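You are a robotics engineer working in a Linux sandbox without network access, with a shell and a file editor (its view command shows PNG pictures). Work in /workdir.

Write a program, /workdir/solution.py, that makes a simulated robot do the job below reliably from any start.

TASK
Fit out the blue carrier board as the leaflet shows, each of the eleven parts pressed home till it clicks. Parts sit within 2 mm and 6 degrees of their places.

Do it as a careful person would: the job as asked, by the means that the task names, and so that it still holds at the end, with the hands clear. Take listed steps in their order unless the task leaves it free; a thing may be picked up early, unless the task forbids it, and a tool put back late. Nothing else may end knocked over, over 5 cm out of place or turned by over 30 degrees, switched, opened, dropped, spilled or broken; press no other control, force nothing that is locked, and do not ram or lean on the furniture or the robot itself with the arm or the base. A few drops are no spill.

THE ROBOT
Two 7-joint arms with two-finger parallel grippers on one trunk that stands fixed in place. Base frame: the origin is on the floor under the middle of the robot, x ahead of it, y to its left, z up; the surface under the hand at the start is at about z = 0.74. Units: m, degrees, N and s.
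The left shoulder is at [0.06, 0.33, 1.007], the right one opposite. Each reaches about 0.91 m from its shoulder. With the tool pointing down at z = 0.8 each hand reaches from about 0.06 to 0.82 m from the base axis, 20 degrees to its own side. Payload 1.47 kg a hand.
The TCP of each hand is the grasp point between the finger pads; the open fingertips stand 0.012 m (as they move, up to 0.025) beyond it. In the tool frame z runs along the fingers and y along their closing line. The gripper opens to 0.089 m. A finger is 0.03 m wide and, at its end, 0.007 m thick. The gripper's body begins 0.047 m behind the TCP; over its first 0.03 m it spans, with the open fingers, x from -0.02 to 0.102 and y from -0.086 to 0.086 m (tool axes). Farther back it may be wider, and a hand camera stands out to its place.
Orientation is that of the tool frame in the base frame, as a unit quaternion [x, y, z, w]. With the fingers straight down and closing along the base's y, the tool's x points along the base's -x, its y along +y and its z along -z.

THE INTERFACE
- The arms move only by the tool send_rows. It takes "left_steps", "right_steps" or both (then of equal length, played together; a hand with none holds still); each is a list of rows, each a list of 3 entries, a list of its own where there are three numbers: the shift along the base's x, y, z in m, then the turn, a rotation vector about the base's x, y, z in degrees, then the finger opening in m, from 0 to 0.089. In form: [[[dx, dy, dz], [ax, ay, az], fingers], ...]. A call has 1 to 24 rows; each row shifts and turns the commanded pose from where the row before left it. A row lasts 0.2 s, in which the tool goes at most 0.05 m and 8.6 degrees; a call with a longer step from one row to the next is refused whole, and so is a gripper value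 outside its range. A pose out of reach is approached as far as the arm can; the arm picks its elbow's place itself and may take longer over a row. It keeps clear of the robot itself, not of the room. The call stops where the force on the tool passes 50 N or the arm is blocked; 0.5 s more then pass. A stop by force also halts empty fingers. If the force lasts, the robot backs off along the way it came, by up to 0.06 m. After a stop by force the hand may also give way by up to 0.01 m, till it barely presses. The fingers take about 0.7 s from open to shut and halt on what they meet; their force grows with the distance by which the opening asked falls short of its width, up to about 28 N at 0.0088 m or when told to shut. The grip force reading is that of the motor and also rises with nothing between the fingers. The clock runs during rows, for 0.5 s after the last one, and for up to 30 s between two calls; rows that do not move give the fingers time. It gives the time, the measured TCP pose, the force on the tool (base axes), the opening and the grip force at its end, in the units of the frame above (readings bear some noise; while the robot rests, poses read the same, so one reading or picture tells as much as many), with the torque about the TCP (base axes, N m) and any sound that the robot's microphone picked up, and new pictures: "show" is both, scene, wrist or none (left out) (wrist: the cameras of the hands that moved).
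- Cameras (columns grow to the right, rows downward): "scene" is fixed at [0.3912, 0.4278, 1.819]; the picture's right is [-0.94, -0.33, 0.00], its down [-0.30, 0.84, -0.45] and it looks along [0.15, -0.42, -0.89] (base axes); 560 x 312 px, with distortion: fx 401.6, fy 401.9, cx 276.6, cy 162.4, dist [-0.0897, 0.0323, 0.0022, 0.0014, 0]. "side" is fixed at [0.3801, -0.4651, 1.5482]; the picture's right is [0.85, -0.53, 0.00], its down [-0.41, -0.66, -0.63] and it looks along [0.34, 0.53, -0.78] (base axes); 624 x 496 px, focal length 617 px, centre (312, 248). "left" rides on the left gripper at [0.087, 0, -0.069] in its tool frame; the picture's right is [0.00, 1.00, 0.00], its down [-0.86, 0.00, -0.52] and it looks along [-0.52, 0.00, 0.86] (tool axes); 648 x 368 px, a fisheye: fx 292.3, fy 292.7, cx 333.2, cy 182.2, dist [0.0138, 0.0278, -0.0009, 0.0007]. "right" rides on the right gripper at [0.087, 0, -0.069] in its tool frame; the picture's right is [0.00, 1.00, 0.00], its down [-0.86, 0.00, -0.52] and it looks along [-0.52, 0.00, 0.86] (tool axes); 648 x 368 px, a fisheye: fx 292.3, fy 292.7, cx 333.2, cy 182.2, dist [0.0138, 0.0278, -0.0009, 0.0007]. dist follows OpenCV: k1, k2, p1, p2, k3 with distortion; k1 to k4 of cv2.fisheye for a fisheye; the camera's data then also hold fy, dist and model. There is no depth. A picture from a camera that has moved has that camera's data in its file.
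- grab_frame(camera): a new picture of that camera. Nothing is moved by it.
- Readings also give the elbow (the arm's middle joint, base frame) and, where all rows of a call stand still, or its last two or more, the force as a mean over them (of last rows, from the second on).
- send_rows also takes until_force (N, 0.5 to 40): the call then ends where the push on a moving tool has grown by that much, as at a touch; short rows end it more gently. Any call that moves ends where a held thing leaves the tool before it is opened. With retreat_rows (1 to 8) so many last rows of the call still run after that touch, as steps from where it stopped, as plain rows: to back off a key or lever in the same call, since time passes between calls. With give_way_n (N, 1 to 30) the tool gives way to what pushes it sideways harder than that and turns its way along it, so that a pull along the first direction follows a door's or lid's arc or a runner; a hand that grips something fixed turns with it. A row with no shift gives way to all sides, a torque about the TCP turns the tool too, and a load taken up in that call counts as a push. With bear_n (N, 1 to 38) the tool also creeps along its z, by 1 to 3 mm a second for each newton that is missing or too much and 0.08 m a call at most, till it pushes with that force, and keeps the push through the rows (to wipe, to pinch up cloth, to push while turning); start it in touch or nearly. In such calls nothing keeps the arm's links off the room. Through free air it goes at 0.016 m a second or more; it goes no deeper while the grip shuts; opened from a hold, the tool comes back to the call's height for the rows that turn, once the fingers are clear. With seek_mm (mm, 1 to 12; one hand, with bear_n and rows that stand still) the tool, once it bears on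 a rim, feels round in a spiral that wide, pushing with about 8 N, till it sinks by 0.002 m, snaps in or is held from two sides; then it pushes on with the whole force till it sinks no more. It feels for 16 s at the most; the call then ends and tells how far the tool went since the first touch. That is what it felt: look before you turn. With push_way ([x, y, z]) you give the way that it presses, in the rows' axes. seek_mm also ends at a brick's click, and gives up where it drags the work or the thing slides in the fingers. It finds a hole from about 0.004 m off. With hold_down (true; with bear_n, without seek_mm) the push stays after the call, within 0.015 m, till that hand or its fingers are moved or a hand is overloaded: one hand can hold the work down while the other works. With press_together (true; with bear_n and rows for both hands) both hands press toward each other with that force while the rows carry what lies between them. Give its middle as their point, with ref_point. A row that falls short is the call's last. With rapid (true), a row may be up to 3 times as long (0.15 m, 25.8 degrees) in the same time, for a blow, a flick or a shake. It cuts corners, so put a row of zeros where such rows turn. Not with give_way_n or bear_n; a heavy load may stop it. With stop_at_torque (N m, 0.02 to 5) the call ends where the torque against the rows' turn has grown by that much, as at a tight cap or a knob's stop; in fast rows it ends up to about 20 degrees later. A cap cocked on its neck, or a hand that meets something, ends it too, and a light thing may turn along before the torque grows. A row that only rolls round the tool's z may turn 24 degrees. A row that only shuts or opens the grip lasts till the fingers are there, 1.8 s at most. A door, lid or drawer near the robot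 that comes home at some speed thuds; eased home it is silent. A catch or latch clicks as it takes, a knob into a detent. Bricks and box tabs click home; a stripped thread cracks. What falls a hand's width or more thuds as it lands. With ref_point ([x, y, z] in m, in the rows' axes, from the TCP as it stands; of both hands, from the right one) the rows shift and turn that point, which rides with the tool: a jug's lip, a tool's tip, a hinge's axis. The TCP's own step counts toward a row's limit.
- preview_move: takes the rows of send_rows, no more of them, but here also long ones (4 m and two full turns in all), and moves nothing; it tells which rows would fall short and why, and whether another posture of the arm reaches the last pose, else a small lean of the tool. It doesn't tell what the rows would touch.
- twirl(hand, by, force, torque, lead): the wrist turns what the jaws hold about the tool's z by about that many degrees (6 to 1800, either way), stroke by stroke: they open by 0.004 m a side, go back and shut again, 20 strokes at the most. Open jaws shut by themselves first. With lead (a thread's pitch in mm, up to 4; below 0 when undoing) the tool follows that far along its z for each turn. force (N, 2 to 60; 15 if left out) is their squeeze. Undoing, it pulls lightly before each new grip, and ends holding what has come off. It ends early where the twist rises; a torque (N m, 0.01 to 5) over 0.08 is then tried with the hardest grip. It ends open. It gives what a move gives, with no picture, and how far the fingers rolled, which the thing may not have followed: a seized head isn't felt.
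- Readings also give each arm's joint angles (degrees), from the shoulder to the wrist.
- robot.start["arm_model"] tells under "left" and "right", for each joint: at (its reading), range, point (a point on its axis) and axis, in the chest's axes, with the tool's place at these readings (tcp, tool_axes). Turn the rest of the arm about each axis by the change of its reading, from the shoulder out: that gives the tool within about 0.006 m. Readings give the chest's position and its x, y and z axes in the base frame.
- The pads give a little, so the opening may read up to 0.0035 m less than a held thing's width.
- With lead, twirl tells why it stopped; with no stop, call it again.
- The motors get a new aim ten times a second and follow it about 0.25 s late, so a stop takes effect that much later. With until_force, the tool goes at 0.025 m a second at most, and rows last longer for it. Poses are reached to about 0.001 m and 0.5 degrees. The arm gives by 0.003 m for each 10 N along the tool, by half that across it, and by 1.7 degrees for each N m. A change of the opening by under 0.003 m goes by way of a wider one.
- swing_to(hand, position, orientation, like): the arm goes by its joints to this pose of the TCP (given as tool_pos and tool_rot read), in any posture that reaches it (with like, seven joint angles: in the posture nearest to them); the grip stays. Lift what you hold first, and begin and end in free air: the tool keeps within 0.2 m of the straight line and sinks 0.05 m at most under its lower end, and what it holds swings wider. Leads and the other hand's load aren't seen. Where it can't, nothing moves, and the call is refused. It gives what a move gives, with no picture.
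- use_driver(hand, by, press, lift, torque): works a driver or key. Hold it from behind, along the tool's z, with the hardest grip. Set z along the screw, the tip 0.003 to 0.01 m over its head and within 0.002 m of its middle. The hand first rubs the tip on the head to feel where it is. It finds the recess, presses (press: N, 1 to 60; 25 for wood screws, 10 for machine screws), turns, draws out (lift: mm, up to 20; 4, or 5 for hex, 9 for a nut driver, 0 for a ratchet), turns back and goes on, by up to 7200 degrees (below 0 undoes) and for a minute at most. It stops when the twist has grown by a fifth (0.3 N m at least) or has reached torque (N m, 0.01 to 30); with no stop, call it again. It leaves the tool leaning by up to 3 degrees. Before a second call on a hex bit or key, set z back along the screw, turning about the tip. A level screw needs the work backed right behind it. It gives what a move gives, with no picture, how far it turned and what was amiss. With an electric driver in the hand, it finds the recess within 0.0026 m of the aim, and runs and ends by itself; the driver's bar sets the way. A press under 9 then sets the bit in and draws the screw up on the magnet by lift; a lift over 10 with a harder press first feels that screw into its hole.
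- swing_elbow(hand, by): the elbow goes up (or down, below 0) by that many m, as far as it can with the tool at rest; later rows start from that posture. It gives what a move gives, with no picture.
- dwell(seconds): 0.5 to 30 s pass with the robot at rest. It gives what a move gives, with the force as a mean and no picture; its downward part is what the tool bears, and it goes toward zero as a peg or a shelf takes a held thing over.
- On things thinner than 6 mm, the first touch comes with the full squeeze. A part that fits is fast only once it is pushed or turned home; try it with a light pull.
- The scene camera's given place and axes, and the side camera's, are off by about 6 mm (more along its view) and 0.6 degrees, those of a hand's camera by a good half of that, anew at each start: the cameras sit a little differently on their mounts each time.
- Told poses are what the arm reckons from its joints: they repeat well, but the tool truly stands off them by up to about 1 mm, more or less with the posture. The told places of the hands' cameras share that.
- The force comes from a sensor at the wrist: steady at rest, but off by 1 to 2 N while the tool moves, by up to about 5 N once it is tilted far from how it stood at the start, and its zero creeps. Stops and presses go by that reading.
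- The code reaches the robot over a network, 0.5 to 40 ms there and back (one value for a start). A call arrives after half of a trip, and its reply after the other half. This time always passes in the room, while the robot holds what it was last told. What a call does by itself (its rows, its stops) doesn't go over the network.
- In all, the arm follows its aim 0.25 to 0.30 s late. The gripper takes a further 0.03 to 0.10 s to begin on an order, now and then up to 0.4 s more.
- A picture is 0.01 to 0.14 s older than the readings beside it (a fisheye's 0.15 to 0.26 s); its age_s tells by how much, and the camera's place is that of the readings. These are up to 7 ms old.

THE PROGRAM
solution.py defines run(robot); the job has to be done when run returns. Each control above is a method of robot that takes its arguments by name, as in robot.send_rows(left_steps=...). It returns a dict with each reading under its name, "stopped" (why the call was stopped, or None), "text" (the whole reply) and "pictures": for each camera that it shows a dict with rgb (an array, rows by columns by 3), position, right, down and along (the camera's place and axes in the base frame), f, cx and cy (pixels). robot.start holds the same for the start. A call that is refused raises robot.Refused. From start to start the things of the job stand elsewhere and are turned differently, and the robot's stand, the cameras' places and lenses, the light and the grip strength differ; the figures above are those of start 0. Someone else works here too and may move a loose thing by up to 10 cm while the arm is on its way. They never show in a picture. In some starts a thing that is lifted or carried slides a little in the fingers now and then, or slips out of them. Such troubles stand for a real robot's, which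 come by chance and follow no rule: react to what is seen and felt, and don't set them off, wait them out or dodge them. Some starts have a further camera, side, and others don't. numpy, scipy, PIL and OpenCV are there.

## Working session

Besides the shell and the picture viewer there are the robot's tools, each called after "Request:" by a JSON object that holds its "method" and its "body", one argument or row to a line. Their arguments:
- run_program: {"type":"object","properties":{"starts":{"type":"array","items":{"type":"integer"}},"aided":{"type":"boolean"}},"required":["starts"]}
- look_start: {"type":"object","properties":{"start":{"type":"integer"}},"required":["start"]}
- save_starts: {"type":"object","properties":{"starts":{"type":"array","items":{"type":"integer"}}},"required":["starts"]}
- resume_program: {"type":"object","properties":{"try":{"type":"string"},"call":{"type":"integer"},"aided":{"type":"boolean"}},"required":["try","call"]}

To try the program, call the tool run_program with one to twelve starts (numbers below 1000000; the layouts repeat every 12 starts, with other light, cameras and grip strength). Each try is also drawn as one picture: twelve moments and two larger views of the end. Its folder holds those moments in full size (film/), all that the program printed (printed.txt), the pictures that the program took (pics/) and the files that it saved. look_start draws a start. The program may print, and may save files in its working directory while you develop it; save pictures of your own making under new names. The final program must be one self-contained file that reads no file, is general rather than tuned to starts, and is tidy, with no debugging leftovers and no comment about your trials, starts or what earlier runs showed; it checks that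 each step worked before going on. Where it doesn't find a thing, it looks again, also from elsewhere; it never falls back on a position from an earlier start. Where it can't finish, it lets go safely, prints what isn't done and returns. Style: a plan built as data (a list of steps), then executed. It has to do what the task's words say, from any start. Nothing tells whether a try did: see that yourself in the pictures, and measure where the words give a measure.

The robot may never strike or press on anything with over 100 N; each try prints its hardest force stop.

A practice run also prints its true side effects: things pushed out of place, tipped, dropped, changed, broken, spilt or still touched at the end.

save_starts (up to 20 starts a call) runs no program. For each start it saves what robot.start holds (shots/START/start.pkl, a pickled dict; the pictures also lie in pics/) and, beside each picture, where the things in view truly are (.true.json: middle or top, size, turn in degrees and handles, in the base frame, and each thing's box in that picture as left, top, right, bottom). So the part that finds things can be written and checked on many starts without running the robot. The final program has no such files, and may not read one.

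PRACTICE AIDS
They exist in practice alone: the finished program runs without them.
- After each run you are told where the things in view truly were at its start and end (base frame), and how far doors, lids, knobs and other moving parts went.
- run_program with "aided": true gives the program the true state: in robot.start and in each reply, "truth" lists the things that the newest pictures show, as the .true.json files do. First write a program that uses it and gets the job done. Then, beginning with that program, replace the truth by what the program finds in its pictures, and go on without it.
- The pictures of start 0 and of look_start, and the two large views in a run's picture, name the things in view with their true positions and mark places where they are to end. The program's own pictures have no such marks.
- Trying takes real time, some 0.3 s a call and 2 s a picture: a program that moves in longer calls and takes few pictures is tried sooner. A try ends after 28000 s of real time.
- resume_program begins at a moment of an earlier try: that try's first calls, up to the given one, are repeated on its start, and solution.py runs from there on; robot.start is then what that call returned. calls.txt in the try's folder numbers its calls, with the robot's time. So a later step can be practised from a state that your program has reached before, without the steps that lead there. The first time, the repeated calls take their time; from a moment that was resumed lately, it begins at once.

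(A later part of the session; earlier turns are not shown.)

```bash
cd /workdir && cat src/30_vision.py src/35_search.py
```

```text
# ---------------------------------------------------------------- pictures

@dataclass
class Lens:
    """How a hand camera sits on its mount, and how its arm's reckoning sits in the common frame."""
    mount: np.ndarray = field(default_factory=lambda: np.zeros(6))
    frame: np.ndarray = field(default_factory=pose)


class View:
    """A picture from a hand camera, with the pose of the camera and the gripper in front of it."""

    def __init__(self, picture, opening, lens):
        u, _, v = np.linalg.svd(np.column_stack([picture["right"], picture["down"], picture["along"]]))
        self.told = pose(picture["position"], u @ v)
        self.opening, self.lens, self.offset = opening, lens, np.zeros(6)
        self.fingers, self.others = Shape(finger_boxes(opening), 0), []
        self.focal = np.array([picture["f"], picture["fy"]])
        self.centre = np.array([picture["cx"], picture["cy"]])
        self.bend = np.array(picture["dist"])
        self.image = cv2.GaussianBlur(picture["rgb"].astype(np.float32), (0, 0), 0.6)
        self.white = self._table_colour()

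    def _table_colour(self):
        """The commonest pale colour in the picture."""
        pixels = self.image[::3, ::3].reshape(-1, 3)
        pixels = pixels[(pixels.max(1) < 250) & (pixels.min(1) > 50)]
        hue = np.log(pixels[:, [0, 2]] / pixels[:, 1:2])
        count, a, b = np.histogram2d(*hue.T, bins=35, range=[(-0.25, 0.4), (-0.4, 0.25)])
        i, j = np.unravel_index(ndimage.gaussian_filter(count, 1).argmax(), count.shape)
        return np.median(pixels[np.abs(hue - [a[i:i + 2].mean(), b[j:j + 2].mean()]).max(1) < 0.05], 0)

    @property
    def tool(self):
        return self.lens.frame @ nudged(self.told, self.offset) @ inverse(CAMERA)

    @property
    def camera(self):
        return self.tool @ CAMERA @ twist(self.lens.mount)

    @property
    def scene(self):
        """What of the robot stands in this view."""
        return [(self.fingers, self.tool)] + self.others

    @property
    def eye(self):
        return self.camera[:3, 3]

    def _distorted(self, angle):
        return angle * np.polyval(np.r_[self.bend[::-1], 1], angle ** 2)

    def pixels(self, local):
        """The pixels of points given in the camera's own axes."""
        across = np.hypot(local[..., 0], local[..., 1]) + 1e-12
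        scale = self._distorted(np.arctan2(across, local[..., 2])) / across
        return local[..., :2] * scale[..., None] * self.focal + self.centre

    def project(self, points):
        return self.pixels(carry(inverse(self.camera), points))

    def rays(self, pixels):
        flat = (pixels - self.centre) / self.focal
        radius, angles = np.linalg.norm(flat, axis=-1, keepdims=True), np.linspace(0, 1.5, 300)
        angle = np.interp(radius, self._distorted(angles), angles)
        return np.concatenate([unit(flat) * np.sin(angle), np.cos(angle)], -1) @ self.camera[:3, :3].T

    def free_range(self, scene):
        """How far each pixel sees before it meets something of the scene; zero where it sees nothing."""
        rows, columns = self.image.shape[:2]
        pixels = np.dstack(np.meshgrid(np.arange(1.5, columns, 4), np.arange(1.5, rows, 4)))
        depth = trace(scene, self.eye, self.eye + self.rays(pixels).reshape(-1, 3))[0].reshape(pixels.shape[:2])
        depth = (depth.clip(0, 9) * self.inside(pixels, 2)).astype(np.float32)
        return cv2.resize(cv2.erode(depth, np.ones((3, 3))), (columns, rows), interpolation=cv2.INTER_NEAREST)

    def inside(self, pixels, margin=3):
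        size = np.array(self.image.shape[1::-1])
        return (((pixels > margin) & (pixels < size - 1 - margin)).all(-1)
                & (np.linalg.norm(pixels - self.centre, axis=-1) < 325 - margin))

    def sample(self, pixels):
        """The colours at a two-dimensional array of pixels."""
        pixels = pixels.astype(np.float32)
        return cv2.remap(self.image, pixels[..., 0], pixels[..., 1], cv2.INTER_CUBIC, borderMode=cv2.BORDER_REPLICATE)

    def shades(self, colours):
        """Colours as logarithms against the table's."""
        return np.log((np.maximum(colours, 0) * (190 / self.white) + 12) / 202)


def visible_edges(shape, T, eye, scene, keep):
    """Which of these edge points show from the eye, with a step across each and the paints on its two sides."""
    scene, points = [(shape, T)] + scene, carry(T, shape.edges)
    distance = np.linalg.norm(points - eye, axis=1)
    keep = keep[trace(scene, eye, points[keep])[0] > distance[keep] - 0.1 * MM]
    across = np.cross(unit(points[keep] - eye), shape.ways[keep] @ T[:3, :3].T)
    side = unit(across) * distance[keep, None] * 0.0024
    _, paint_a, tag_a = trace(scene, eye, points[keep] + side)
    _, paint_b, tag_b = trace(scene, eye, points[keep] - side)
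    real = (((paint_a != paint_b) | (tag_a != tag_b)) & (np.linalg.norm(across, axis=1) > 0.25)
            & (np.maximum(paint_a, paint_b) < PAINT["coin"]))
    return keep[real], side[real] @ T[:3, :3], np.column_stack([paint_a, paint_b])[real]


def visible_faces(shape, T, eye, scene):
    """The points on the shape's faces that show from the eye, their paints, and which of them face upward."""
    points = carry(T, shape.faces)
    depth, paint, tag = trace([(shape, T)] + scene, eye, points)
    seen = (np.abs(depth - np.linalg.norm(points - eye, axis=1)) < 0.1 * MM) & (paint != PAINT["unknown"])
    return points[seen], paint[seen], np.abs(T[2, tag[seen] % 3]) > 0.7


def likeness(shades, paint, slack=1.0):
    """How well colours agree with a paint, from 0 to 1; glare may pale a colour, but does not change its hue."""
    seen, own = shades @ TINT, SHADES[paint] @ TINT
    chroma = np.linalg.norm(own, axis=-1)
    along = (seen * unit(own)).sum(-1).clip(0.6 * chroma, 1.6 * chroma)
    tolerance = slack * np.where(chroma > 0.15, 0.04 + 0.17 * along, 0.17)
    lighter = shades.mean(-1) - SHADES[paint].mean(-1)
    return np.exp(-((seen - unit(own) * along[..., None]) ** 2).sum(-1) / tolerance ** 2
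                  - ((lighter - lighter.clip(-0.85, 0.7 / slack)) / 0.4) ** 2)


class Outline:
    """The edges of a shape that a view should show, and the picture's edges next to them."""

    def __init__(self, view, shape, T, scene):
        self.view = view
        in_picture = view.inside(view.project(carry(T, shape.edges)))
        keep, self.sides, self.paints = visible_edges(shape, T, view.eye, scene, np.flatnonzero(in_picture))
        self.points, self.ways = shape.edges[keep], shape.ways[keep]
        self.crease = self.paints[:, 0] == self.paints[:, 1]
        step = SHADES[self.paints[:, 0]] - SHADES[self.paints[:, 1]]
        shading = np.where((self.paints == PAINT["mirror"]).any(1), 1.5, 0.55)[:, None]
        self.contrasts = unit(np.array([step + shading, step - shading]))
        self.against_room = (self.paints == PAINT["table"]).any(1) & (view.told[2, 2] > 0)

    def place(self, local):
        """Pixels, tangents and normals of the edge points, given the shape's pose in the camera."""
        at = self.view.pixels(carry(local, self.points))
        along = unit(self.view.pixels(carry(local, self.points + self.ways * 0.1 * MM)) - at)
        side = self.view.pixels(carry(local, self.points + self.sides)) - at
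        return at, along, unit(side - along * (side * along).sum(1, keepdims=True))

    def measure(self, local, reach):
        """Looks along each normal for the best edge of the right colours within reach pixels."""
        at, along, self.normals = self.place(local)
        steps = np.arange(-reach - 1.5, reach + 1.6, 0.5)
        line = at[:, None] + steps[:, None] * self.normals[:, None]
        colours = np.mean([self.view.sample(line + k * along[:, None]) for k in (-1.5, -0.5, 0.5, 1.5)], 0)
        slope = (colours[:, 4:] - colours[:, :-4]) / self.view.white
        strength = np.einsum("nsc,knc->kns", slope, self.contrasts).max(0).clip(0)
        strength[self.against_room] = np.linalg.norm(slope[self.against_room], axis=2)
        level = (colours[:, 4:] + colours[:, :-4]).mean(2) / self.view.white.mean() / 2
        relative = strength / (level.clip(0) + 0.15)
        steps = steps[3:-3]
        peak = (strength[:, 1:-1] >= strength[:, :-2]) & (strength[:, 1:-1] > strength[:, 2:])
        merit = peak * relative[:, 1:-1] / (relative[:, 1:-1] + 0.3) * np.exp(-(steps / reach) ** 2)
        rows, best = np.arange(len(at)), merit.argmax(1)
        a, b, c = (strength[rows, best + k] for k in range(3))
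        offset = steps[best] + (0.25 * (a - c) / np.minimum(a - 2 * b + c, -1e-9)).clip(-0.25, 0.25)
        self.found = at + offset[:, None] * self.normals
        sharp = (peak[rows, best] * relative[rows, best + 1]) ** 2
        self.weights = sharp / (sharp + 0.12 ** 2) * np.where(self.crease, 0.4 if reach < 2.5 else 0.02, 1.0)

    def misfit(self, local):
        return ((self.view.pixels(carry(local, self.points)) - self.found) * self.normals).sum(1)

    def support(self, local):
        """How many of the edge points lie on an edge in the picture, and how many should."""
        if not len(self.points):
            return np.zeros(2)
        self.measure(local, 2.0)
        return np.array([self.weights @ np.exp(-(self.misfit(local) / 0.9) ** 2),
                         np.where(self.crease, 0.4, 1.0).sum()])


def adjust(outlines, locate, values, deviations, reaches):
    """Fits parameters, with a prior about zero, so that the outlines lie on the pictures' edges.

    locate(values) gives, for each outline, the pose of its shape in its camera.
    """
    values = values.copy()
    for reach in reaches:
        poses = locate(values)
        used = [i for i, outline in enumerate(outlines) if len(outline.points) > 3]
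        if not used:
            break
        for i in used:
            outlines[i].measure(poses[i], reach)

        def misfits(at):
            return np.concatenate([outlines[i].misfit(at[i]) for i in used])

        errors = misfits(poses)
        slopes = np.column_stack([(misfits(locate(values + 1e-6 * e)) - errors) / 1e-6 for e in np.eye(len(values))])
        trust = np.concatenate([outlines[i].weights * min(1.0, 150 / len(outlines[i].points)) for i in used])
        change = np.zeros(len(values))
        for _ in range(4):
            weights = trust / (1 + ((errors + slopes @ change) / (0.2 + 0.2 * reach)) ** 2) / (0.6 + 0.2 * reach) ** 2
            normal = slopes.T @ (slopes * weights[:, None]) + np.diag(deviations ** -2.0)
            change = -np.linalg.solve(normal, slopes.T @ (weights * errors) + values / deviations ** 2)
        values += change
    return values


def fit(views, shape, T, scene, deviations, reaches=(5, 3, 2, 1.5), close=False):
    """The pose near T at which a shape agrees best with the views, and how well it agrees there.

    In close views blur changes the apparent size more than distance does, so there the size is left free.
    """
    cameras = [inverse(view.camera) for view in views]
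    sights = [unit(carry(camera @ T, shape.middle)) for camera in cameras]
    deviations = np.r_[deviations, [10 * MM] * len(views) * close]
    values = np.zeros(len(deviations))

    def locate(v):
        poses = [camera @ nudged(T, v[:6]) for camera in cameras]
        return [shifted(local, sight * back) for local, sight, back in zip(poses, sights, v[6:])] if close else poses

    for stage in (reaches[:-1], reaches[-2:]):
        outlines = [Outline(view, shape, nudged(T, values[:6]), view.scene + scene) for view in views]
        values = adjust(outlines, locate, values, deviations, stage)
    found, due = sum((outline.support(local) for outline, local in zip(outlines, locate(values))), np.zeros(2))
    T = nudged(T, values[:6])
    alike, total = 0.0, 1.0
    for view in views:
        points, paint, upward = visible_faces(shape, T, view.eye, view.scene + scene)
        pixels = view.project(points)
        if len(pixels):
            weights = view.inside(pixels) * np.where(upward, 1.0, min(0.5, 0.5 * (upward.sum() + 3) / len(upward)))
            shades, slack = view.shades(view.sample(pixels[None])[0]), np.where(upward, 1.0, 2.0)
            lit_by_wood = shades - np.outer(~upward, SHADES[PAINT["wood"]])
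            alike += weights @ np.maximum(likeness(shades, paint, slack), likeness(lit_by_wood, paint, slack))
            total += weights.sum()
    return Match(T, found / (due + 8), alike / total)


@dataclass
class Match:
    pose: np.ndarray
    edges: float
    colour: float

    @property
    def merit(self):
        return self.edges ** 1.3 * self.colour ** 0.7


# ---------------------------------------------------------------- searching

class Chart:
    """Several views laid onto level planes: where they agree on edges and colours at each height."""

    def __init__(self, views, scene, centre, half, cell):
        self.cell, self.low = cell, np.asarray(centre[:2]) - half
        self.size = np.ceil(2 * np.asarray(half) * np.ones(2) / cell / 8).astype(int) * 8
        self.sources = [(view, view.shades(view.image).astype(np.float32), view.free_range(view.scene + scene))
                        for view in views]
        self.maps = {}

    def _lay(self, layer):
        rows, columns = self.size
        x, y = np.meshgrid(*(a + (np.arange(n // 8 + 2) * 8 - 4.5) * self.cell for a, n in zip(self.low, self.size)),
                           indexing="ij")
        points = np.dstack([x, y, np.full_like(x, layer * 2 * self.cell)])
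        total, weights = np.zeros((rows, columns, 5), np.float32), np.full((rows, columns, 1), 2, np.float32)
        for view, shades, free in self.sources:
            distance = np.linalg.norm(points - view.eye, axis=2)
            worth = ((view.eye[2] - points[..., 2]) / distance) ** 3 / distance ** 2
            u, v, distance, worth = (cv2.resize(a.astype(np.float32), None, fx=8, fy=8)[8:-8, 8:-8]
                                     for a in (*view.project(points).transpose(2, 0, 1), distance, worth))
            worth = (worth * (cv2.remap(free, u, v, cv2.INTER_NEAREST) > distance - 0.008))[..., None]
            laid = cv2.GaussianBlur(cv2.remap(shades, u, v, cv2.INTER_LINEAR, borderMode=cv2.BORDER_REPLICATE), (0, 0), 0.7)
            dx, dy = (cv2.Sobel(laid, -1, *order, scale=0.125) for order in ((0, 1), (1, 0)))
            xx, xy, yy = (cv2.transform(a * b, np.ones((1, 3)) / 3) for a, b in ((dx, dx), (dx, dy), (dy, dy)))
            energy = xx + yy + 0.04 ** 2
            total += cv2.merge([laid, (xx - yy) / energy, 2 * xy / energy]) * worth
            weights += worth
        total /= weights
        self.maps[layer, "shades"] = total[..., :3].astype(np.float16)
        for way in range(8):
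            edge = total[..., 3] * np.cos(way * np.pi / 4) + total[..., 4] * np.sin(way * np.pi / 4)
            self.maps[layer, way] = (edge * 60).astype(np.int8)

    def map(self, layer, channel):
        """Channels below 8 are edges by their direction; the others are paints."""
        if (layer, 0) not in self.maps:
            self._lay(layer)
        if (layer, channel) not in self.maps:
            shades = self.maps[layer, "shades"].astype(np.float32)
            self.maps[layer, channel] = (likeness(shades, channel - 8, 1.2) * 55).astype(np.int8)
        return self.maps[layer, channel]

    @staticmethod
    def _pattern(shape, T):
        """What marks a shape from above: points on its edges with their directions, and points of its paints."""
        eye = carry(T, shape.middle) + [0.001, 0.002, 0.4]
        flat = np.flatnonzero(np.abs(shape.ways @ T[2, :3]) < 0.75)
        keep, _, paints = visible_edges(shape, T, eye, [], flat)
        if (paints[:, 0] != paints[:, 1]).any():
            keep = keep[(paints[:, 0] != paints[:, 1]) | (np.arange(len(keep)) % 3 == 0)]
        ways = shape.ways[keep] @ T[:3, :3].T
        faces, paint, _ = visible_faces(shape, T, eye, [])
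        a, b = (np.random.default_rng(0).permutation(len(v)) for v in (keep, faces))
        a, b = np.resize(a, 70), np.resize(b, 35)
        return np.r_[carry(T, shape.edges[keep[a]]), faces[b]], np.arctan2(ways[a, 0], -ways[a, 1]), paint[b]

    def search(self, shape, stances, yaws, count=6, allowed=lambda T: True):
        """The likeliest poses of a shape; each stance is tried at every yaw and at every place."""
        rim = int(shape.radius / self.cell) + 2
        first, last = np.array([rim, rim]), self.size - rim
        if (last <= first).any():
            return []
        found = []
        for stance in stances:
            stance = shifted(stance, -carry(stance, shape.middle) * [1, 1, 0])
            points, normals, paints = self._pattern(shape, stance)
            layers = np.rint(points[:, 2] / (2 * self.cell)).astype(int).tolist()
            best, which = np.zeros(last - first, np.int16), np.zeros(last - first, np.int16)
            for yaw in yaws:
                cells = np.rint(carry(turned(EZ, yaw), points)[:, :2] / self.cell).astype(int)
                channels = np.r_[np.rint((normals + yaw * DEG) / (np.pi / 8)).astype(int) % 8, paints + 8].tolist()
                score = np.zeros_like(best)
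                for layer, channel, (a, b), (c, d) in zip(layers, channels, (first + cells).tolist(), (last + cells).tolist()):
                    score += self.map(layer, channel)[a:c, b:d]
                which[score > best] = yaw
                np.maximum(best, score, out=best)
            peaks = np.argwhere(best == cv2.dilate(best, np.ones((5, 5))))
            for i, j in peaks[np.argsort(-best[tuple(peaks.T)])[:25 * count]]:
                place = np.r_[self.low + (first + (i, j)) * self.cell, 0]
                found.append((best[i, j], shifted(turned(EZ, which[i, j]) @ stance, place)))
        best, apart = [], min(0.3 * rim, 12) * self.cell
        for _, T in sorted(found, key=lambda entry: -entry[0]):
            if len(best) < count and all(np.any(np.array(gap(T, other)) > (apart, 15)) for other in best) and allowed(T):
                best.append(T)
        return best
```

```bash
cd /workdir && cat src/40_arm.py src/50_bench.py
```

```text
# ---------------------------------------------------------------- the arms

JOINT_STIFFNESS = np.array([1500, 1500, 1000, 1000, 1000, 800, 800])
WIDE_OPEN, HOVER, CLEAR_HEIGHT = 0.089, 0.055, TABLE_HEIGHT + 0.095


class Linkage:
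    """Forward and closed-form inverse kinematics of one arm, whose joints turn about z and y in turn."""

    def __init__(self, start, side):
        model = start["arm_model"][side]
        self.limits = np.radians(model["range"])
        T, points, axes = pose(start["chest position"]), [], []
        for point, axis, angle in zip(np.array(model["point"]), unit(np.array(model["axis"])), np.radians(model["at"])):
            points.append(carry(T, point))
            axes.append(T[:3, :3] @ axis)
            T = T @ pose(point, spin(axis, -angle)) @ pose(-point)
        tool = T @ pose(model["tcp"], np.array(model["tool_axes"]).T)
        self.signs = np.round(np.sum(axes, 1))
        self.shoulder, self.rest = points[0], np.round(tool[:3, :3])
        self.upper, self.fore, self.hand = (v * [1, 0, 1] for v in (
            points[3] - points[0], points[4] - points[3], tool[:3, 3] - points[4]))
        self.span = np.linalg.norm(self.upper) + np.linalg.norm(self.fore)

    def tool(self, joints):
        R, place = np.eye(3), self.shoulder
        for index, angle in enumerate(joints * self.signs):
            R = R @ spin(EY if index % 2 else EZ, angle)
            place = place + R @ {2: self.upper, 3: self.fore, 5: self.hand}.get(index, np.zeros(3))
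        return pose(place, R @ self.rest)

    def postures(self, T, slack=0.006):
        """Joint angles that reach the pose with some slack, and how awkward each set is."""
        def turns(axes, *angles):
            return Rotation.from_euler(axes, np.column_stack(angles)).as_matrix()

        def pitch(v):
            return np.arctan2(v[..., 0], v[..., 2])

        roll = np.tile(np.arange(-168, 169, 3) * DEG, 2)
        flipped = np.arange(len(roll)) >= len(roll) // 2
        wrist_axes = T[:3, :3] @ self.rest.T @ turns("Z", -roll)
        reach = T[:3, 3] - wrist_axes @ self.hand - self.shoulder
        length = np.linalg.norm(reach, axis=1)
        upper, fore = np.linalg.norm(self.upper), np.linalg.norm(self.fore)
        elbow = (np.arccos(((length ** 2 - upper ** 2 - fore ** 2) / (2 * upper * fore)).clip(-1, 1))
                 + pitch(self.upper) - pitch(self.fore))
        in_fore = turns("Y", -elbow) @ self.upper + self.fore
        in_wrist = np.einsum("nij,ni->nj", wrist_axes, reach)
        sine = -in_wrist[:, 1] / in_fore[:, 0]
        forearm = np.arcsin(sine.clip(-1, 1))
        forearm = np.where(flipped, np.copysign(np.pi, forearm) - forearm, forearm)
        wrist = np.arctan2(np.cos(forearm) * in_fore[:, 0], in_fore[:, 2]) - pitch(in_wrist)
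        wrist = (wrist + np.pi) % (2 * np.pi) - np.pi
        R = wrist_axes @ turns("YZY", -wrist, -forearm, -elbow)
        first = np.column_stack([np.arctan2(R[:, 1, 2], R[:, 0, 2]), np.arccos(R[:, 2, 2].clip(-1, 1)),
                                 np.arctan2(R[:, 2, 1], -R[:, 2, 0])])
        back = np.abs(first[:, 2]) > np.pi / 2
        first[back] = first[back] * [1, -1, 1] - np.copysign(np.pi, first[back]) * [1, 0, 1]
        joints = np.column_stack([first, elbow, forearm, wrist, roll]) * self.signs
        room = np.minimum(joints - self.limits[:, 0], self.limits[:, 1] - joints).min(1)
        good = (length < self.span - slack) & (np.abs(sine) < 1) & (room > 6 * DEG)
        awkward = (0.5 * first[:, 2] ** 2 + 0.3 * forearm ** 2 + 0.3 * (first[:, 0] - np.arctan2(reach[:, 1], reach[:, 0])) ** 2
                   + 5 * (0.45 - room).clip(0) + 20 * (0.03 - (R @ self.upper)[:, 2]).clip(0)
                   + 20 * (-0.12 - reach[:, 2]).clip(0) + 20 * (length - self.span + 0.03).clip(0))
        return joints[good], awkward[good]

    def posture(self, T, near, pull=0.15):
        """The best joint angles for the pose, drawn toward some others, and their cost; or None."""
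        joints, awkward = self.postures(T)
        if not len(joints):
            return None
        cost = awkward + pull * np.linalg.norm(joints - near, axis=1)
        return joints[cost.argmin()], cost.min()

    def give(self, joints):
        """How the tool shifts and turns for each newton and newton metre on it."""
        T = self.tool(joints)
        slopes = np.column_stack([difference(T, self.tool(joints + 1e-5 * e)) / 1e-5 for e in np.eye(7)])
        return slopes / JOINT_STIFFNESS @ slopes.T


def between(A, B, step=0.04, turn=8.0):
    """The poses after A on the straight way to B."""
    length, angle = gap(A, B)
    count = int(max(1, np.ceil(length / step), np.ceil(angle / turn)))
    return [nudged(A, difference(A, B) * k / count) for k in range(1, count + 1)]


def aimed(place, yaw=0.0, lean=0.0):
    """A tool pose pointing down, turned by yaw, with its tips leant away from the robot."""
    return pose(place, spin(-EY, lean * DEG) @ spin(EZ, yaw * DEG) @ DOWN)


class Arm:
    """One arm: what it reads and holds, and its plain moves."""

    def __init__(self, robot, side):
        self.robot, self.side, self.sign = robot, side, 1 if side == "left" else -1
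        self.linkage, self.lens = Linkage(robot.start, side), Lens()
        self.offsets, self.asked, self.heard = [np.zeros(3)], WIDE_OPEN, []
        self.part, self.held, self.grip = None, None, None
        self.note(robot.start)
        self.aim = self.reading

    def note(self, reply):
        self.reading = pose(reply[f"{self.side}_tool_pos"], Rotation.from_quat(reply[f"{self.side}_tool_rot"]).as_matrix())
        self.opening = reply[f"{self.side}_grip_width"]
        self.force = np.array(reply[f"{self.side}_wrist_force"])
        self.joints = np.radians(reply[f"{self.side}_joint angles"])
        self.heard += [line for line in reply["text"].splitlines() if line.startswith("heard")]
        if reply["stopped"]:
            self.aim = self.reading
        if self.part and self.opening < self.grip.width - 2.5 * MM:
            raise Trouble(f"the {self.part.name} slipped in the fingers")
        return reply["stopped"]

    def common(self, T):
        """A pose of the arm's own reckoning in the common frame."""
        return self.lens.frame @ shifted(T, np.mean(self.offsets[-12:], 0))

    def own(self, T):
        return shifted(inverse(self.lens.frame) @ T, -np.mean(self.offsets[-12:], 0))

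    @property
    def tool(self):
        return self.common(self.reading)

    def send(self, steps, **options):
        """Plays rows of shift and turn; returns why they were stopped, if they were."""
        for first in range(0, len(steps), 24):
            rows = []
            for v in steps[first:first + 24]:
                self.aim = nudged(self.aim, v)
                rows.append([v[:3].tolist(), (v[3:] / DEG).tolist(), float(self.asked)])
            stopped = self.note(self.robot.send_rows(**{f"{self.side}_steps": rows}, **options))
            if stopped:
                return stopped
        return None

    def follow(self, path, **options):
        path = [self.aim] + [self.own(T) for T in path]
        return self.send([difference(a, b) for a, b in zip(path, path[1:])], **options)

    def move(self, *goals, step=0.04):
        """Goes straight through each goal in turn, in free air."""
        path = [self.tool]
        for goal in goals:
            if np.any(np.array(gap(path[-1], goal)) > (0.2 * MM, 0.2)):
                path += between(path[-1], goal, step)
        stopped = self.follow(path[1:])
        if np.any(np.array(gap(self.aim, self.reading)) > (2.5 * MM, 1.5)):
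            self.aim = self.reading
        if stopped:
            raise Trouble(f"the {self.side} arm was stopped: {stopped}")

    def feel(self, goal, slow=0.008):
        """Goes to the goal till it touches something, and over the last stretch gently; tells whether it touched."""
        length = gap(self.tool, goal)[0]
        near = nudged(goal, difference(goal, self.tool) * min(1.0, slow / length))
        path = between(self.tool, near, 0.005, 3) if length > slow else []
        return self.follow(path + between(near, goal, 0.002, 3), until_force=3.5) is not None

    def creep(self, goal, way, step):
        """Comes to the goal in short steps with rests, which keep it on its line, till it touches; gives the unloaded force."""
        self.rest()
        unloaded = self.force
        for _ in range(30):
            left = difference(self.tool, goal)[:3]
            ahead = -left @ way
            if ahead < 0.6 * MM or (self.force - unloaded) @ way > 1.5:
                break
            self.send([np.r_[0.7 * (left + ahead * way) - min(step, ahead) * way, 0, 0, 0], np.zeros(6), np.zeros(6)])
        return unloaded

    def fingers(self, opening):
        self.asked = min(opening, WIDE_OPEN)
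        self.send([np.zeros(6)])

    def rest(self, seconds=0.5):
        self.note(self.robot.dwell(seconds=seconds))

    def look(self):
        if self.part is None and abs(self.asked - self.opening) > 2 * MM:
            self.fingers(self.asked)
        self.rest()
        view = View(self.robot.grab_frame(camera=self.side)["pictures"][self.side], self.opening, self.lens)
        self.offsets.append((view.told @ inverse(CAMERA) - self.reading)[:3, 3])
        return view

    def strain(self, T, near=None, pull=0.15):
        """The cost of the best posture for a pose; infinite where there is none."""
        return (self.linkage.posture(T, self.joints if near is None else near, pull) or (None, np.inf))[1]

    def effort(self, T, way=EZ):
        """How awkward it is to come to a pose along a way; infinite where that cannot be done."""
        there = self.linkage.posture(T, self.joints, 0.0)
        before = there and self.linkage.posture(shifted(T, way * HOVER), there[0], 3.0)
        return there[1] if before and np.abs(before[0] - there[0]).max() < 45 * DEG else np.inf

    def hand(self, step=0):
        return Shape(finger_boxes(self.opening) + PALM, step)

    def lowest(self, poses):
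        """The lowest point of the hand and of what it holds, over some poses."""
        corners = self.hand().corners
        if self.part:
            corners = np.r_[corners, carry(self.held, self.part.shape.corners)]
        return min(carry(T, corners)[:, 2].min() for T in poses)

    def raised(self, T, extra=0.0):
        """The pose lifted clear of the bench, and drawn toward the shoulder as far as that needs."""
        T = shifted(T, EZ * max(0.0, CLEAR_HEIGHT + extra - self.lowest([T])))
        inward = unit((self.linkage.shoulder - T[:3, 3]) * [1, 1, 0])
        for back in np.arange(0, 0.1, 0.01):
            if len(self.linkage.postures(shifted(T, inward * back))[0]):
                return shifted(T, inward * back)
        return T

    def aside(self, near):
        """The pose in which the hand waits out of the way, turned to suit some joint angles."""
        poses = [aimed((0.33, self.sign * 0.36, TABLE_HEIGHT + 0.24), yaw) for yaw in range(0, 360, 30)]
        return min(poses, key=lambda T: self.strain(T, near, 0.5))

    def swing(self, goal, near):
        """Rises, goes by its joints to a place over the goal and comes down; tells whether there was a way."""
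        for extra in (0.01, 0.04, 0.08, 0.12):
            tops = [self.raised(T, extra) for T in (self.tool, goal)]
            ends = [shifted(T, EX * min(0.0, 0.66 - T[0, 3])) for T in tops]
            joints = [(self.linkage.posture(T, like, 3.0) or [like])[0] for T, like in zip(ends, (self.joints, near))]
            if self.lowest(map(self.linkage.tool, np.linspace(*joints, 12))) > CLEAR_HEIGHT:
                break
        if gap(self.tool, ends[0])[0] > 3 * MM:
            self.move(tops[0], ends[0])
        end = self.own(ends[1])
        try:
            reply = self.robot.swing_to(hand=self.side, position=end[:3, 3].tolist(), like=(joints[1] / DEG).tolist(),
                                        orientation=Rotation.from_matrix(end[:3, :3]).as_quat().tolist())
        except self.robot.Refused:
            return False
        self.aim = end
        if self.note(reply):
            raise Trouble(f"the {self.side} arm was stopped: {reply['stopped']}")
        if gap(ends[1], goal)[0] > 0.1 * MM:
            self.move(tops[1], goal)
        return True

    def travel(self, goal):
        """Goes up, across and down to a goal; by a swing where the posture has to change much, if need be by way of the side."""
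        posture = self.linkage.posture(goal, self.joints)
        if not posture:
            raise Trouble(f"the {self.side} arm cannot reach {goal[:3, 3].round(2)}")
        if np.abs(posture[0] - self.joints).max() < 60 * DEG:
            close = np.all(np.array(gap(self.tool, goal)) < (0.02, 10))
            self.move(*([] if close else [self.raised(self.tool), self.raised(goal)]), goal)
            if np.all(np.array(gap(self.tool, goal)) < (0.005, 2)):
                return
        if self.swing(goal, posture[0]):
            return
        for near in (self.joints, posture[0]):
            via = self.aside(near)
            self.swing(via, self.linkage.posture(via, near, 0.5)[0])
        if not self.swing(goal, posture[0]):
            raise Trouble(f"the {self.side} arm finds no way to {goal[:3, 3].round(2)}")


# ---------------------------------------------------------------- calibration

def fit_mount(views):
    """Fits a camera's mount to the edges of its own fingers."""
    fingers, lens = Shape(finger_boxes(views[0].opening), 2), views[0].lens
    outlines, tries = [Outline(view, fingers, view.tool, []) for view in views], []

    def locate(v):
        return [inverse(CAMERA @ twist(v))] * len(views)

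    for shift in itertools.product((-5, 0, 5), (-5, 0, 5), (-13, -6.5, 0, 6.5, 13)):
        mount = adjust(outlines, locate, np.r_[shift, 0, 0, 0] * MM, spread((3.5, 3.5, 6), 0.3), (8, 6, 4, 3, 2))
        tries.append((sum(outline.support(locate(mount)[0])[0] for outline in outlines), mount))
    lens.mount = max(tries, key=lambda entry: entry[0])[1]


def calibrate(views, board):
    """Fits one camera's mount and the board's pose together; gives that pose and how well it agrees."""
    fingers, lens = Shape(finger_boxes(views[0].opening), 2), views[0].lens
    deviations = np.r_[spread((3.5, 3.5, 6), 0.5), spread((8, 8, 3), (0.15, 0.15, 3)), np.tile(spread(0.2, 0.06), len(views))]
    values = np.r_[lens.mount, np.zeros(len(deviations) - 6)]

    def locate(v):
        on_board = [inverse(nudged(view.told, v[12 + 6 * k:18 + 6 * k]) @ twist(v[:6])) @ nudged(board, v[6:12])
                    for k, view in enumerate(views)]
        return on_board + [inverse(CAMERA @ twist(v[:6]))] * len(views)

    for reaches in ((8, 6, 4), (4, 3, 2), (2, 1.5)):
        outlines = [Outline(view, BOARD, nudged(board, values[6:12]), view.scene) for view in views]
        outlines += [Outline(view, fingers, view.tool, []) for view in views]
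        values = adjust(outlines, locate, values, deviations, reaches)
        lens.mount = values[:6]
    for view, offset in zip(views, values[12:].reshape(-1, 6)):
        view.offset = offset
    found, due = sum(outline.support(local) for outline, local in zip(outlines[:len(views)], locate(values)))
    return nudged(board, values[6:12]), found / due


# ---------------------------------------------------------------- what is known of the bench

SIDES_UP = [turned(EX, 90), turned(EX, -90), pose(), turned(EX, 180), turned(EY, 90), turned(EY, -90)]
LOOSE, STANDING = spread((2, 2, 1), (4, 4, 5)), spread((1.5, 1.5, 0.2), (1, 1, 2))
NO_MATCH = Match(None, 0.0, 0.0)


def levelled(T):
    return pose(T[:3, 3], spin(EZ, np.arctan2(T[1, 0], T[0, 0])))


def resting(shape, T, floor):
    """The pose raised or lowered till the shape touches a level floor."""
    return shifted(T, EZ * (floor - carry(T, shape.corners)[:, 2].min()))


def best_of(matches):
    return max(matches, key=lambda match: match.merit, default=NO_MATCH)


class Bench:
    """The board, the holders, the tall things nearby and the parts, as far as they have been seen."""

    def __init__(self):
        self.parts = make_parts()
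        self.table, self.board, self.holders, self.tall = TABLE_HEIGHT, None, {}, []

    def scene(self, but=None):
        return ([(BOARD, self.board)] + list(self.holders.items()) + self.tall
                + [(p.shape, p.pose) for p in self.parts.values() if p.pose is not None and p is not but])

    def seat(self, part):
        return self.board @ part.seat

    def find_board(self, views):
        chart = Chart(views, [], (0.58, 0), 0.4, 3 * MM)
        guesses = chart.search(BOARD, [pose(EZ * (self.table + BOARD_HEIGHT))], range(0, 360, 3), count=3)
        best = best_of(fit(views, BOARD, T @ turned(EZ, turn), [], spread((8, 8, 4), (0.5, 0.5, 3)), (10, 7, 5, 3, 2))
                       for T in guesses for turn in (0, 180))
        self.board = levelled(best.pose) if best.merit > 0.17 else None
        return self.board is not None

    def register(self, groups):
        """Calibrates each hand's views and brings both arms into one frame, with the board level in it."""
        boards = []
        for views in groups:
            views[0].lens.frame = pose()
            board, agreement = calibrate(views, self.board)
            if agreement < 0.4:
                raise Trouble("the board's edges do not agree between the views")
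            boards.append(board)
        self.board = levelled(nudged(boards[0], difference(*boards) / 2))
        self.table = self.board[2, 3] - BOARD_HEIGHT
        for views, board in zip(groups, boards):
            views[0].lens.frame = self.board @ inverse(board)

    def find_thing(self, shape, stance, yaws, views, chart, others):
        """The best match for something that stands on the table, clear of the others."""
        guesses = chart.search(shape, [shifted(stance, EZ * self.table)], yaws, count=5,
                               allowed=lambda T: not self.clashes(shape, T, others))
        return best_of(fit(self.best_views(views, shape, T, others), shape, T, others, spread((8, 8, 0.3), (0.1, 0.1, 3)), (10, 7, 5, 3, 2))
                       for T in guesses)

    def find_holders(self, views, chart):
        """Places the holders that the views show."""
        for shape in HOLDERS:
            others = [(BOARD, self.board)] + [thing for thing in self.holders.items() if thing[0] is not shape]
            match = self.find_thing(shape, pose(), range(0, 180, 2), views, chart, others)
            if match.merit > 0.3:
                self.holders[shape] = match.pose

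    def find_tall_things(self, views, chart):
        self.tall = []
        for shape, stance, yaws in ((LEAFLET, pose(EZ * 5 * MM) @ turned(EY, 30), range(-20, 21)), (CASE, pose(), range(0, 180, 3))):
            match = self.find_thing(shape, stance, yaws, views, chart, self.scene())
            if match.merit > 0.2:
                self.tall.append((shape, match.pose))

    def clashes(self, shape, T, others):
        """Whether the body of a shape would lie inside the table or another thing."""
        points = carry(T, shape.faces[shape.faces[:, 2] >= 0][::3])
        points += 0.15 * (points.mean(0) - points)
        return (points[:, 2].min() < self.table - 0.003
                or any((other.clearance(carry(inverse(at), points)) < -0.0005).mean() > 0.1
                       for other, at in [(UNDER_BOARD, self.board)] + others if within_reach(other, at, points[0], shape.radius * 2)))

    @staticmethod
    def best_views(views, shape, T, others, count=4):
        """The views that show most of a shape."""
        points = carry(T, shape.faces[::max(1, len(shape.faces) // 25)])
        worth = []
        for view in views:
            distance = np.linalg.norm(points - view.eye, axis=1)
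            clear = trace(view.scene + others, view.eye, points)[0] > distance - 0.003
            worth.append((clear * view.inside(view.project(points)) * np.abs(view.eye[2] - points[:, 2]) / distance ** 3).sum())
        return [views[k] for k in np.argsort(worth)[::-1][:count] if worth[k] > 0.2 * max(worth)]

    def in_holder(self, T):
        return T[2, 2] > 0.99 and abs(T[2, 3] - self.table - HOLDER_HEIGHT) < 0.002

    def settled(self, part, T):
        """The pose laid flat on the table or stood upright in its holder, if it nearly is so."""
        flat = aligned(T, part.body.middle, EZ)
        if self.in_holder(T):
            return shifted(flat, EZ * (self.table + HOLDER_HEIGHT - flat[2, 3]))
        lying = resting(part.shape, flat, self.table)
        return lying if gap(T, flat)[1] < 10 and abs(lying[2, 3] - flat[2, 3]) < 2.5 * MM else T

    def seated(self, part, T):
        return any(np.all(np.array(gap(seat, T)) < (2.2 * MM, 6)) for seat in part.alike(self.seat(part)))

    def confirm(self, part, views, seat):
        """Whether the views show the part in its seat; if not, its place counts as unknown."""
        match = self.refine(part, views, seat, spread((0.3, 0.3, 2), (1, 2, 0.5)))
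        print(f"  {part.name} seated: {match.edges:.2f} {match.colour:.2f}", match.merit and (difference(seat, match.pose) / spread(1, 1)).round(1))
        part.home = match.merit > 0.08 and self.seated(part, match.pose)
        part.pose, part.last = seat if part.home else None, seat[:3, 3]
        return part.home

    def refine(self, part, views, T, deviations=None):
        others = self.scene(part)
        close = len(views) == 1
        views = self.best_views(views, part.shape, T, others)
        if deviations is None:
            deviations = STANDING if self.in_holder(T) else LOOSE
        match = fit(views, part.shape, T, others, deviations, (4, 3, 2, 1.5), close)
        return NO_MATCH if self.clashes(part.shape, match.pose, others) else match

    def polish(self, part, views, match, deviations=None):
        """The best of a match and its look-alikes: the part turned over, turned round, or shifted by one of its ribs."""
        middle = pose(part.shape.middle)
        axes = (EZ,) if abs(match.pose[2, 2]) > 0.7 else (EZ, EY, EX)
        alikes = [middle @ turned(axis, 180) @ inverse(middle) for axis in axes] + [pose(EX * x * MM) for x in (-6.3, -3.6, 3.6, 6.3)]
        for _ in range(4):
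            rival = best_of(self.refine(part, views, match.pose @ T, deviations) for T in alikes)
            if rival.merit < match.merit + 0.005:
                break
            match = rival
        return match

    def guesses(self, part, chart):
        """Batches of poses that a part may have, likeliest first, each with the merit that settles the matter."""
        def allowed(T):
            return not self.clashes(part.shape, T, self.scene(part))

        def on_chart(stances, floor):
            return chart.search(part.shape, [resting(part.shape, T, floor) for T in stances], range(0, 360, 6), count=8, allowed=allowed)

        if part.last is not None:
            yield [shifted(self.seat(part), EZ * rise) for rise in (0, 0.003, 0.006)], 0.27
        if part.slotted:
            slots = [T @ pose((x * MM, y * MM, HOLDER_HEIGHT)) for shape, T in self.holders.items() for x in HOLDERS[shape] for y in (-21, 21)]
            yield [T @ turned(EZ, yaw) for T in slots for yaw in (0, 180) if allowed(T)], 0.17
        usual = [SIDES_UP[k] for k in part.stances]
        leaning = [turned(axis, angle) @ T for T in usual for axis in (EX, EY) for angle in (-25, 25)]
        unusual = [T for k, T in enumerate(SIDES_UP) if k not in part.stances]
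        for height, stances in ((0, usual), (0, leaning), (0, unusual), (BOARD_HEIGHT, usual + leaning + unusual),
                                (HOLDER_HEIGHT, usual), (BOARD_HEIGHT + 0.009, usual)):
            yield on_chart(stances, self.table + height), 0.27

    def find(self, part, views, chart):
        """The best match for a part in a holder or on the chart."""
        best = NO_MATCH
        for guesses, enough in self.guesses(part, chart):
            matches = sorted((self.refine(part, views, T) for T in guesses), key=lambda match: -match.merit)
            best = best_of([best] + [self.polish(part, views, match) for match in matches[:2]
                                     if match.merit > max(0.08, 0.8 * matches[0].merit)])
            if best.merit > enough:
                break
        return best
```

```bash
cd /workdir && cat src/55_grips.py; cat dev_tail.py rec.py resume.py build.sh
```

```text
# ---------------------------------------------------------------- choosing grips

@dataclass
class Grip:
    """The tool's pose and the way that the hand comes in by, both in the frame of the part."""
    tool: np.ndarray
    way: np.ndarray
    width: float
    opening: float
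    cost: float
    arm: Arm = None
    purpose: str = None


def hand_room(width, opening):
    """The room that a hand needs while its fingers close from an opening to a width."""
    swept = [(np.minimum(a[0], b[0]), np.maximum(a[1], b[1])) for a, b in zip(finger_boxes(width), finger_boxes(opening))]
    swept += [np.array(b[:2]) for b in PALM]
    return Shape([(low - margin, high + margin, "unknown") for low, high in swept
                  for margin in [1.0 if high[2] > 0 else 3.0]], 0)


def skyline(scene, centre, reach=0.13, cell=2.5 * MM):
    """The highest points of a scene round a place."""
    points = np.concatenate([carry(T, np.r_[shape.corners, shape.edges, shape.faces]) for shape, T in scene])
    points = points[np.linalg.norm(points[:, :2] - centre[:2], axis=1) < reach]
    points = points[np.argsort(-points[:, 2])]
    return points[np.unique(np.floor(points[:, :2] / cell), axis=0, return_index=True)[1]]


def tool_axes(closing, up, lean=0.0, skew=0.0):
    """A hand that comes from above, closes along one axis, and is leant about that axis or skewed about the other."""
    return spin(up, skew * DEG) @ spin(closing, lean * DEG) @ np.column_stack([np.cross(up, closing), closing, -up])


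class Site:
    """A part at some pose with what stands round it, and the grips that leave the hand free there."""

    def __init__(self, part, T, scene, table):
        self.part, self.pose, self.table = part, T, table
        self.points = carry(inverse(T), skyline(scene, T[:3, 3]))
        axis = np.abs(T[2, :3]).argmax()
        self.up = np.eye(3)[axis] * np.sign(T[2, axis])
        self.level = [sign * e for e in np.delete(np.eye(3), axis, 0) for sign in (1, -1)]
        self.size, self.underside = np.ptp(part.body.bounds, axis=0), (part.body.corners @ self.up).min()

    def grip(self, axes, way, slide, play, floor):
        """The deepest grip with the tool slid along its x, and the patch of the part that the pads then cover."""
        shape, body = self.part.shape, self.part.body
        tool = pose(body.middle + axes[:, 0] * slide, axes)
        local = carry(inverse(tool), shape.edges)
        between_pads = local[np.abs(local[:, 0]) < 16 * MM, 1]
        if len(between_pads) < 2 or np.ptp(between_pads) + 2 * play > WIDE_OPEN:
            return None, []
        width, tool = np.ptp(between_pads), tool @ pose(EY * (between_pads.min() + between_pads.max()) / 2)
        room = hand_room(width, width + 2 * play)
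        corners = carry(tool, room.corners)
        depth = min(room.headroom(carry(inverse(tool), self.points), way @ axes),
                    ((corners @ self.up).min() - floor) / (way @ self.up),
                    (carry(self.pose, corners)[:, 2].min() - self.table) / (self.pose[2, :3] @ way))
        tool = shifted(tool, -way * depth)
        face = carry(inverse(tool), self.part.sections[np.abs(axes[:, 1]).argmax()])
        patch = face[(np.abs(face[:, 0]) < 14.5 * MM) & (face[:, 2] < tip_length(width) - 0.5 * MM)]
        return Grip(tool, way, width, width + 2 * play, 0.0), carry(tool, patch)

    def best(self, purpose, arms, aims, slides, floor, judge, goals=()):
        """The cheapest grip that an arm reaches here and at one of the goals; an aim is (cost, axes, way)."""
        best = None
        for cost, axes, way in sorted(aims, key=lambda aim: aim[0]):
            if best and cost + 0.3 > best.cost:
                break
            rough = self.pose @ pose(self.part.body.middle - axes[:, 2] * 0.02, axes)
            if all(arm.effort(rough, self.pose[:3, :3] @ way) == np.inf for arm in arms):
                continue
            grips = []
            for slide, play in itertools.product(slides, (7 * MM, 4 * MM, 2 * MM)):
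                grip, patch = self.grip(axes, way, slide, play, floor)
                if len(patch) >= 12:
                    grip.cost = cost + judge(patch.mean(0) - self.part.body.middle) + 2 * MM / play + 30 / len(patch) + 5 * abs(slide)
                    grips.append(grip)
            if grips:
                grip = min(grips, key=lambda g: g.cost)
                efforts = [arm.effort(self.pose @ grip.tool, self.pose[:3, :3] @ way)
                           + min((arm.effort(goal @ grip.tool) for goal in goals), default=0.0) for arm in arms]
                grip.cost, grip.arm, grip.purpose = grip.cost + 0.5 * min(efforts), arms[int(np.argmin(efforts))], purpose
                if grip.cost < (best.cost if best else np.inf):
                    best = grip
        return best

    def fitting_grip(self, arms, seat, scene):
        """A grip from above on the part's flat faces, by which it can be pressed into its seat."""
        if self.pose[2, 2] < 0.9:
            return None
        self.points = np.r_[self.points, carry(inverse(seat), skyline(scene, seat[:3, 3]))]
        aims = [((lean / 20) ** 2, tool_axes(closing, EZ, lean), EZ) for closing in self.level
                for lean in range(-32, 33, 8) if self.size @ np.abs(closing) < self.size[:2].min() + 2 * MM]
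        return self.best("press_home", arms, aims, np.arange(-9, 10, 3) * MM, self.part.tips, lambda off: 100 * np.hypot(*off[:2]), self.part.alike(seat))

    def giving_grip(self, arms):
        """A square grip on a part that lies, with the camera toward its contacts and its top left for the other hand."""
        if self.up[2]:
            return None
        closing = np.cross(self.up, EZ)
        wide = self.size @ np.abs(closing) > 40 * MM
        slides = np.arange(-12, 19, 3) * MM if wide else self.part.body.middle[2] - self.part.tips + np.array([17, 18]) * MM
        return self.best("hand_over", arms, [(0.0, tool_axes(closing, self.up), self.up)], slides, self.underside, lambda off: 60 * abs(off[2] + 3 * MM))

    def any_grip(self, arms, leans=(0, 15, -15, 30, -30, 45, -45)):
        """A grip that serves to move the part to a better place."""
        aims = [((lean / 30) ** 2 + (skew / 15) ** 2 + 0.7 * abs(closing[2]), axes, -axes[:, 2])
                for closing in self.level for lean in leans for skew in (0, 12, -12, 24, -24)
                for axes in [tool_axes(closing, self.up, lean, skew)]]
        return self.best("put_down", arms, aims, np.arange(-27, 28, 3) * MM, self.underside, lambda off: 60 * np.linalg.norm(np.cross(off, self.up)))




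# ----- recording of fits and searches (dev)
import pickle as _pk, sys as _sys
_PARTS = {}
def _name(shape):
    if shape is BOARD: return 'BOARD'
    if shape is LEAFLET: return 'LEAFLET'
    if shape is CASE: return 'CASE'
    if shape in HOLDERS: return ('HOLDER', list(HOLDERS).index(shape))
    return _PARTS.get(id(shape)) or ('BOXES', shape.low, shape.high, shape.paint)
def _scene(scene): return [(_name(s), T) for s, T in scene]
def _view(v): return dict(n=v.n, side=v.side, opening=v.opening, mount=v.lens.mount, frame=v.lens.frame, offset=v.offset, others=_scene(v.others))
def hook(job, count, out):
    f = open(out, 'wb'); _PARTS.update({id(p.shape): p.name for p in job.bench.parts.values()})
    def put(**k): _pk.dump(dict(k, n=count(), board=job.bench.board, table=job.bench.table, bench=_scene(job.bench.scene())), f); f.flush()
    for arm in job.arms:
        def look(arm=arm, plain=arm.look):
            v = plain(); v.n, v.side = count(), arm.side
            return v
        arm.look = look
    plain_fit = globals().setdefault('_plain_fit_in_hand', fit_in_hand)
    def in_hand(views, shape, T, tool, scene, *a, **k):
        m = plain_fit(views, shape, T, tool, scene, *a, **k)
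        put(kind=_sys._getframe(1).f_code.co_name, part=_name(shape), views=[_view(v) for v in views], T=T, tool=tool, scene=_scene(scene), got=m.pose, edges=m.edges)
        return m
    globals()['fit_in_hand'] = in_hand
    b = job.bench
    def find(part, views, chart, *a, plain=b.find, **k):
        m = plain(part, views, chart, *a, **k)
        put(kind='find', part=part.name, views=[_view(v) for v in views], chart=(chart.low, chart.size, chart.cell), got=m.pose, edges=m.edges, colour=m.colour, last=part.last)
        return m
    b.find = find
    def refine(part, views, T, *a, plain=b.refine, **k):
        m = plain(part, views, T, *a, **k); by = _sys._getframe(1).f_code.co_name
        if by in ('approach', 'confirm'): put(kind=by, part=part.name, views=[_view(v) for v in views], T=T, got=m.pose, edges=m.edges, colour=m.colour)
        return m
    b.refine = refine


# ======================= development hooks
import pickle as _pickle, time as _time, base64 as _b64, zlib as _zlib
np.set_printoptions(precision=4, suppress=True, linewidth=170)
class Recorder:
    def __init__(s, robot):
        s._r = robot; s.start = robot.start; s.Refused = robot.Refused; s.n = 0; s.t = 0
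        s._f = open('calls.pkl', 'wb'); _pickle.dump(('start', {}, robot.start), s._f)
    def __getattr__(s, name):
        def call(**kw):
            try: out = getattr(s._r, name)(**kw)
            except s.Refused as e:
                _pickle.dump((name, kw, str(e)), s._f); print('REFUSED', name, e); raise
            s.n += 1; s.t = out.get('t', s.t)
            _pickle.dump((name, kw, out), s._f); s._f.flush()
            extra = [l for l in out['text'].split('\n') if not l.startswith(('t:', 'left_', 'right_', 'chest', 'taken', 'left joints', 'right joints', '[{', 'stopped in row', 'heard: snap')) and l]
            if extra: print(f'   #{s.n} {name}:', ' | '.join(extra)[:330])
            return out
        return call
def job_state(job):
    b = job.bench
    return dict(table=b.table, board=b.board, holders=[b.holders.get(h) for h in HOLDERS], tall=[(s is LEAFLET, T) for s, T in b.tall],
                parts={k: (p.pose, p.last, p.home) for k, p in b.parts.items()}, arms=[(a.lens.mount, a.lens.frame, a.offsets, a.asked) for a in job.arms],
                extra={k: getattr(b, k) for k in ('bare',) if hasattr(b, k)})
def set_state(job, st):
    b = job.bench; b.table, b.board = st['table'], st['board']; b.holders = {h: T for h, T in zip(HOLDERS, st['holders']) if T is not None}
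    b.tall = [(LEAFLET if l else CASE, T) for l, T in st['tall']]
    for k, v in st['parts'].items(): b.parts[k].pose, b.parts[k].last, b.parts[k].home = v
    for a, v in zip(job.arms, st['arms']): a.lens.mount, a.lens.frame, a.offsets, a.asked = v; a.offsets = list(np.reshape(a.offsets, (-1, 3))[:1] * 0) if np.ndim(a.offsets) == 1 else a.offsets
    for k, v in st.get('extra', {}).items(): setattr(b, k, v)
RESUME = None
_run, _Job = run, Job
class Job(_Job):
    def __init__(self, robot):
        super().__init__(robot); self._rec = robot; self._t0 = _time.time(); self._states = {}; hook(self, lambda: robot.n, 'fits.pkl')
        if RESUME: set_state(self, _pickle.loads(_zlib.decompress(_b64.b64decode(RESUME))))
        for step in {s[0] for s in PLAN}: setattr(self, step, self._wrap(step, getattr(self, step)))
    def _wrap(self, step, f):
        def g(*a):
            print(f'  [call {self._rec.n} t {self._rec.t:.0f} real {_time.time() - self._t0:.0f}]')
            if self.bench.board is not None:
                self._states[(step, *a)] = (self._rec.n, job_state(self)); _pickle.dump(self._states, open('states.pkl', 'wb'))
            return f(*a)
        return g
def run(robot):
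    _run(Recorder(robot))


# ----- recording of fits and searches (dev)
import pickle as _pk, sys as _sys
_PARTS = {}
def _name(shape):
    if shape is BOARD: return 'BOARD'
    if shape is LEAFLET: return 'LEAFLET'
    if shape is CASE: return 'CASE'
    if shape in HOLDERS: return ('HOLDER', list(HOLDERS).index(shape))
    return _PARTS.get(id(shape)) or ('BOXES', shape.low, shape.high, shape.paint)
def _scene(scene): return [(_name(s), T) for s, T in scene]
def _view(v): return dict(n=v.n, side=v.side, opening=v.opening, mount=v.lens.mount, frame=v.lens.frame, offset=v.offset, others=_scene(v.others))
def hook(job, count, out):
    f = open(out, 'wb'); _PARTS.update({id(p.shape): p.name for p in job.bench.parts.values()})
    def put(**k): _pk.dump(dict(k, n=count(), board=job.bench.board, table=job.bench.table, bench=_scene(job.bench.scene())), f); f.flush()
    for arm in job.arms:
        def look(arm=arm, plain=arm.look):
            v = plain(); v.n, v.side = count(), arm.side
            return v
        arm.look = look
    plain_fit = globals().setdefault('_plain_fit_in_hand', fit_in_hand)
    def in_hand(views, shape, T, tool, scene, *a, **k):
        m = plain_fit(views, shape, T, tool, scene, *a, **k)
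        put(kind=_sys._getframe(1).f_code.co_name, part=_name(shape), views=[_view(v) for v in views], T=T, tool=tool, scene=_scene(scene), got=m.pose, edges=m.edges)
        return m
    globals()['fit_in_hand'] = in_hand
    b = job.bench
    def find(part, views, chart, *a, plain=b.find, **k):
        m = plain(part, views, chart, *a, **k)
        put(kind='find', part=part.name, views=[_view(v) for v in views], chart=(chart.low, chart.size, chart.cell), got=m.pose, edges=m.edges, colour=m.colour, last=part.last)
        return m
    b.find = find
    def refine(part, views, T, *a, plain=b.refine, **k):
        m = plain(part, views, T, *a, **k); by = _sys._getframe(1).f_code.co_name
        if by in ('approach', 'confirm'): put(kind=by, part=part.name, views=[_view(v) for v in views], T=T, got=m.pose, edges=m.edges, colour=m.colour)
        return m
    b.refine = refine
"""resume.py RUN step name [nsteps]: builds solution.py that carries on from that step; prints the call number"""
import sys,pickle,base64,zlib,glob,os
d=glob.glob(f'/workdir/runs/{sys.argv[1]}*')[0]; st=pickle.load(open(d+'/states.pkl','rb')); key=tuple(a for a in sys.argv[2:4] if a)
n,s=st[key]; count=int(sys.argv[4]) if len(sys.argv)>4 else 99
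open('/tmp/res.py','w').write(f'RESUME={base64.b64encode(zlib.compress(pickle.dumps(s))).decode()!r}\nPLAN=PLAN[PLAN.index({key!r}):][:{count}]\n'+(open(sys.argv[5]).read() if len(sys.argv)>5 else ''))
f=open(d+'/calls.pkl','rb'); k=-1
try:
    while True: k+=isinstance(pickle.load(f)[2],dict)
except Exception: pass
n+=len(open(d+'/calls.txt').read().splitlines())-k
os.system('/workdir/build.sh dev_tail.py /tmp/res.py'); print(os.path.basename(d),'call',n)
#!/bin/bash
# build.sh [extra files]: src + extras -> solution.py
cd /workdir; cat src/*.py "$@" > solution.py; python3 -m py_compile solution.py && wc -l solution.py
```

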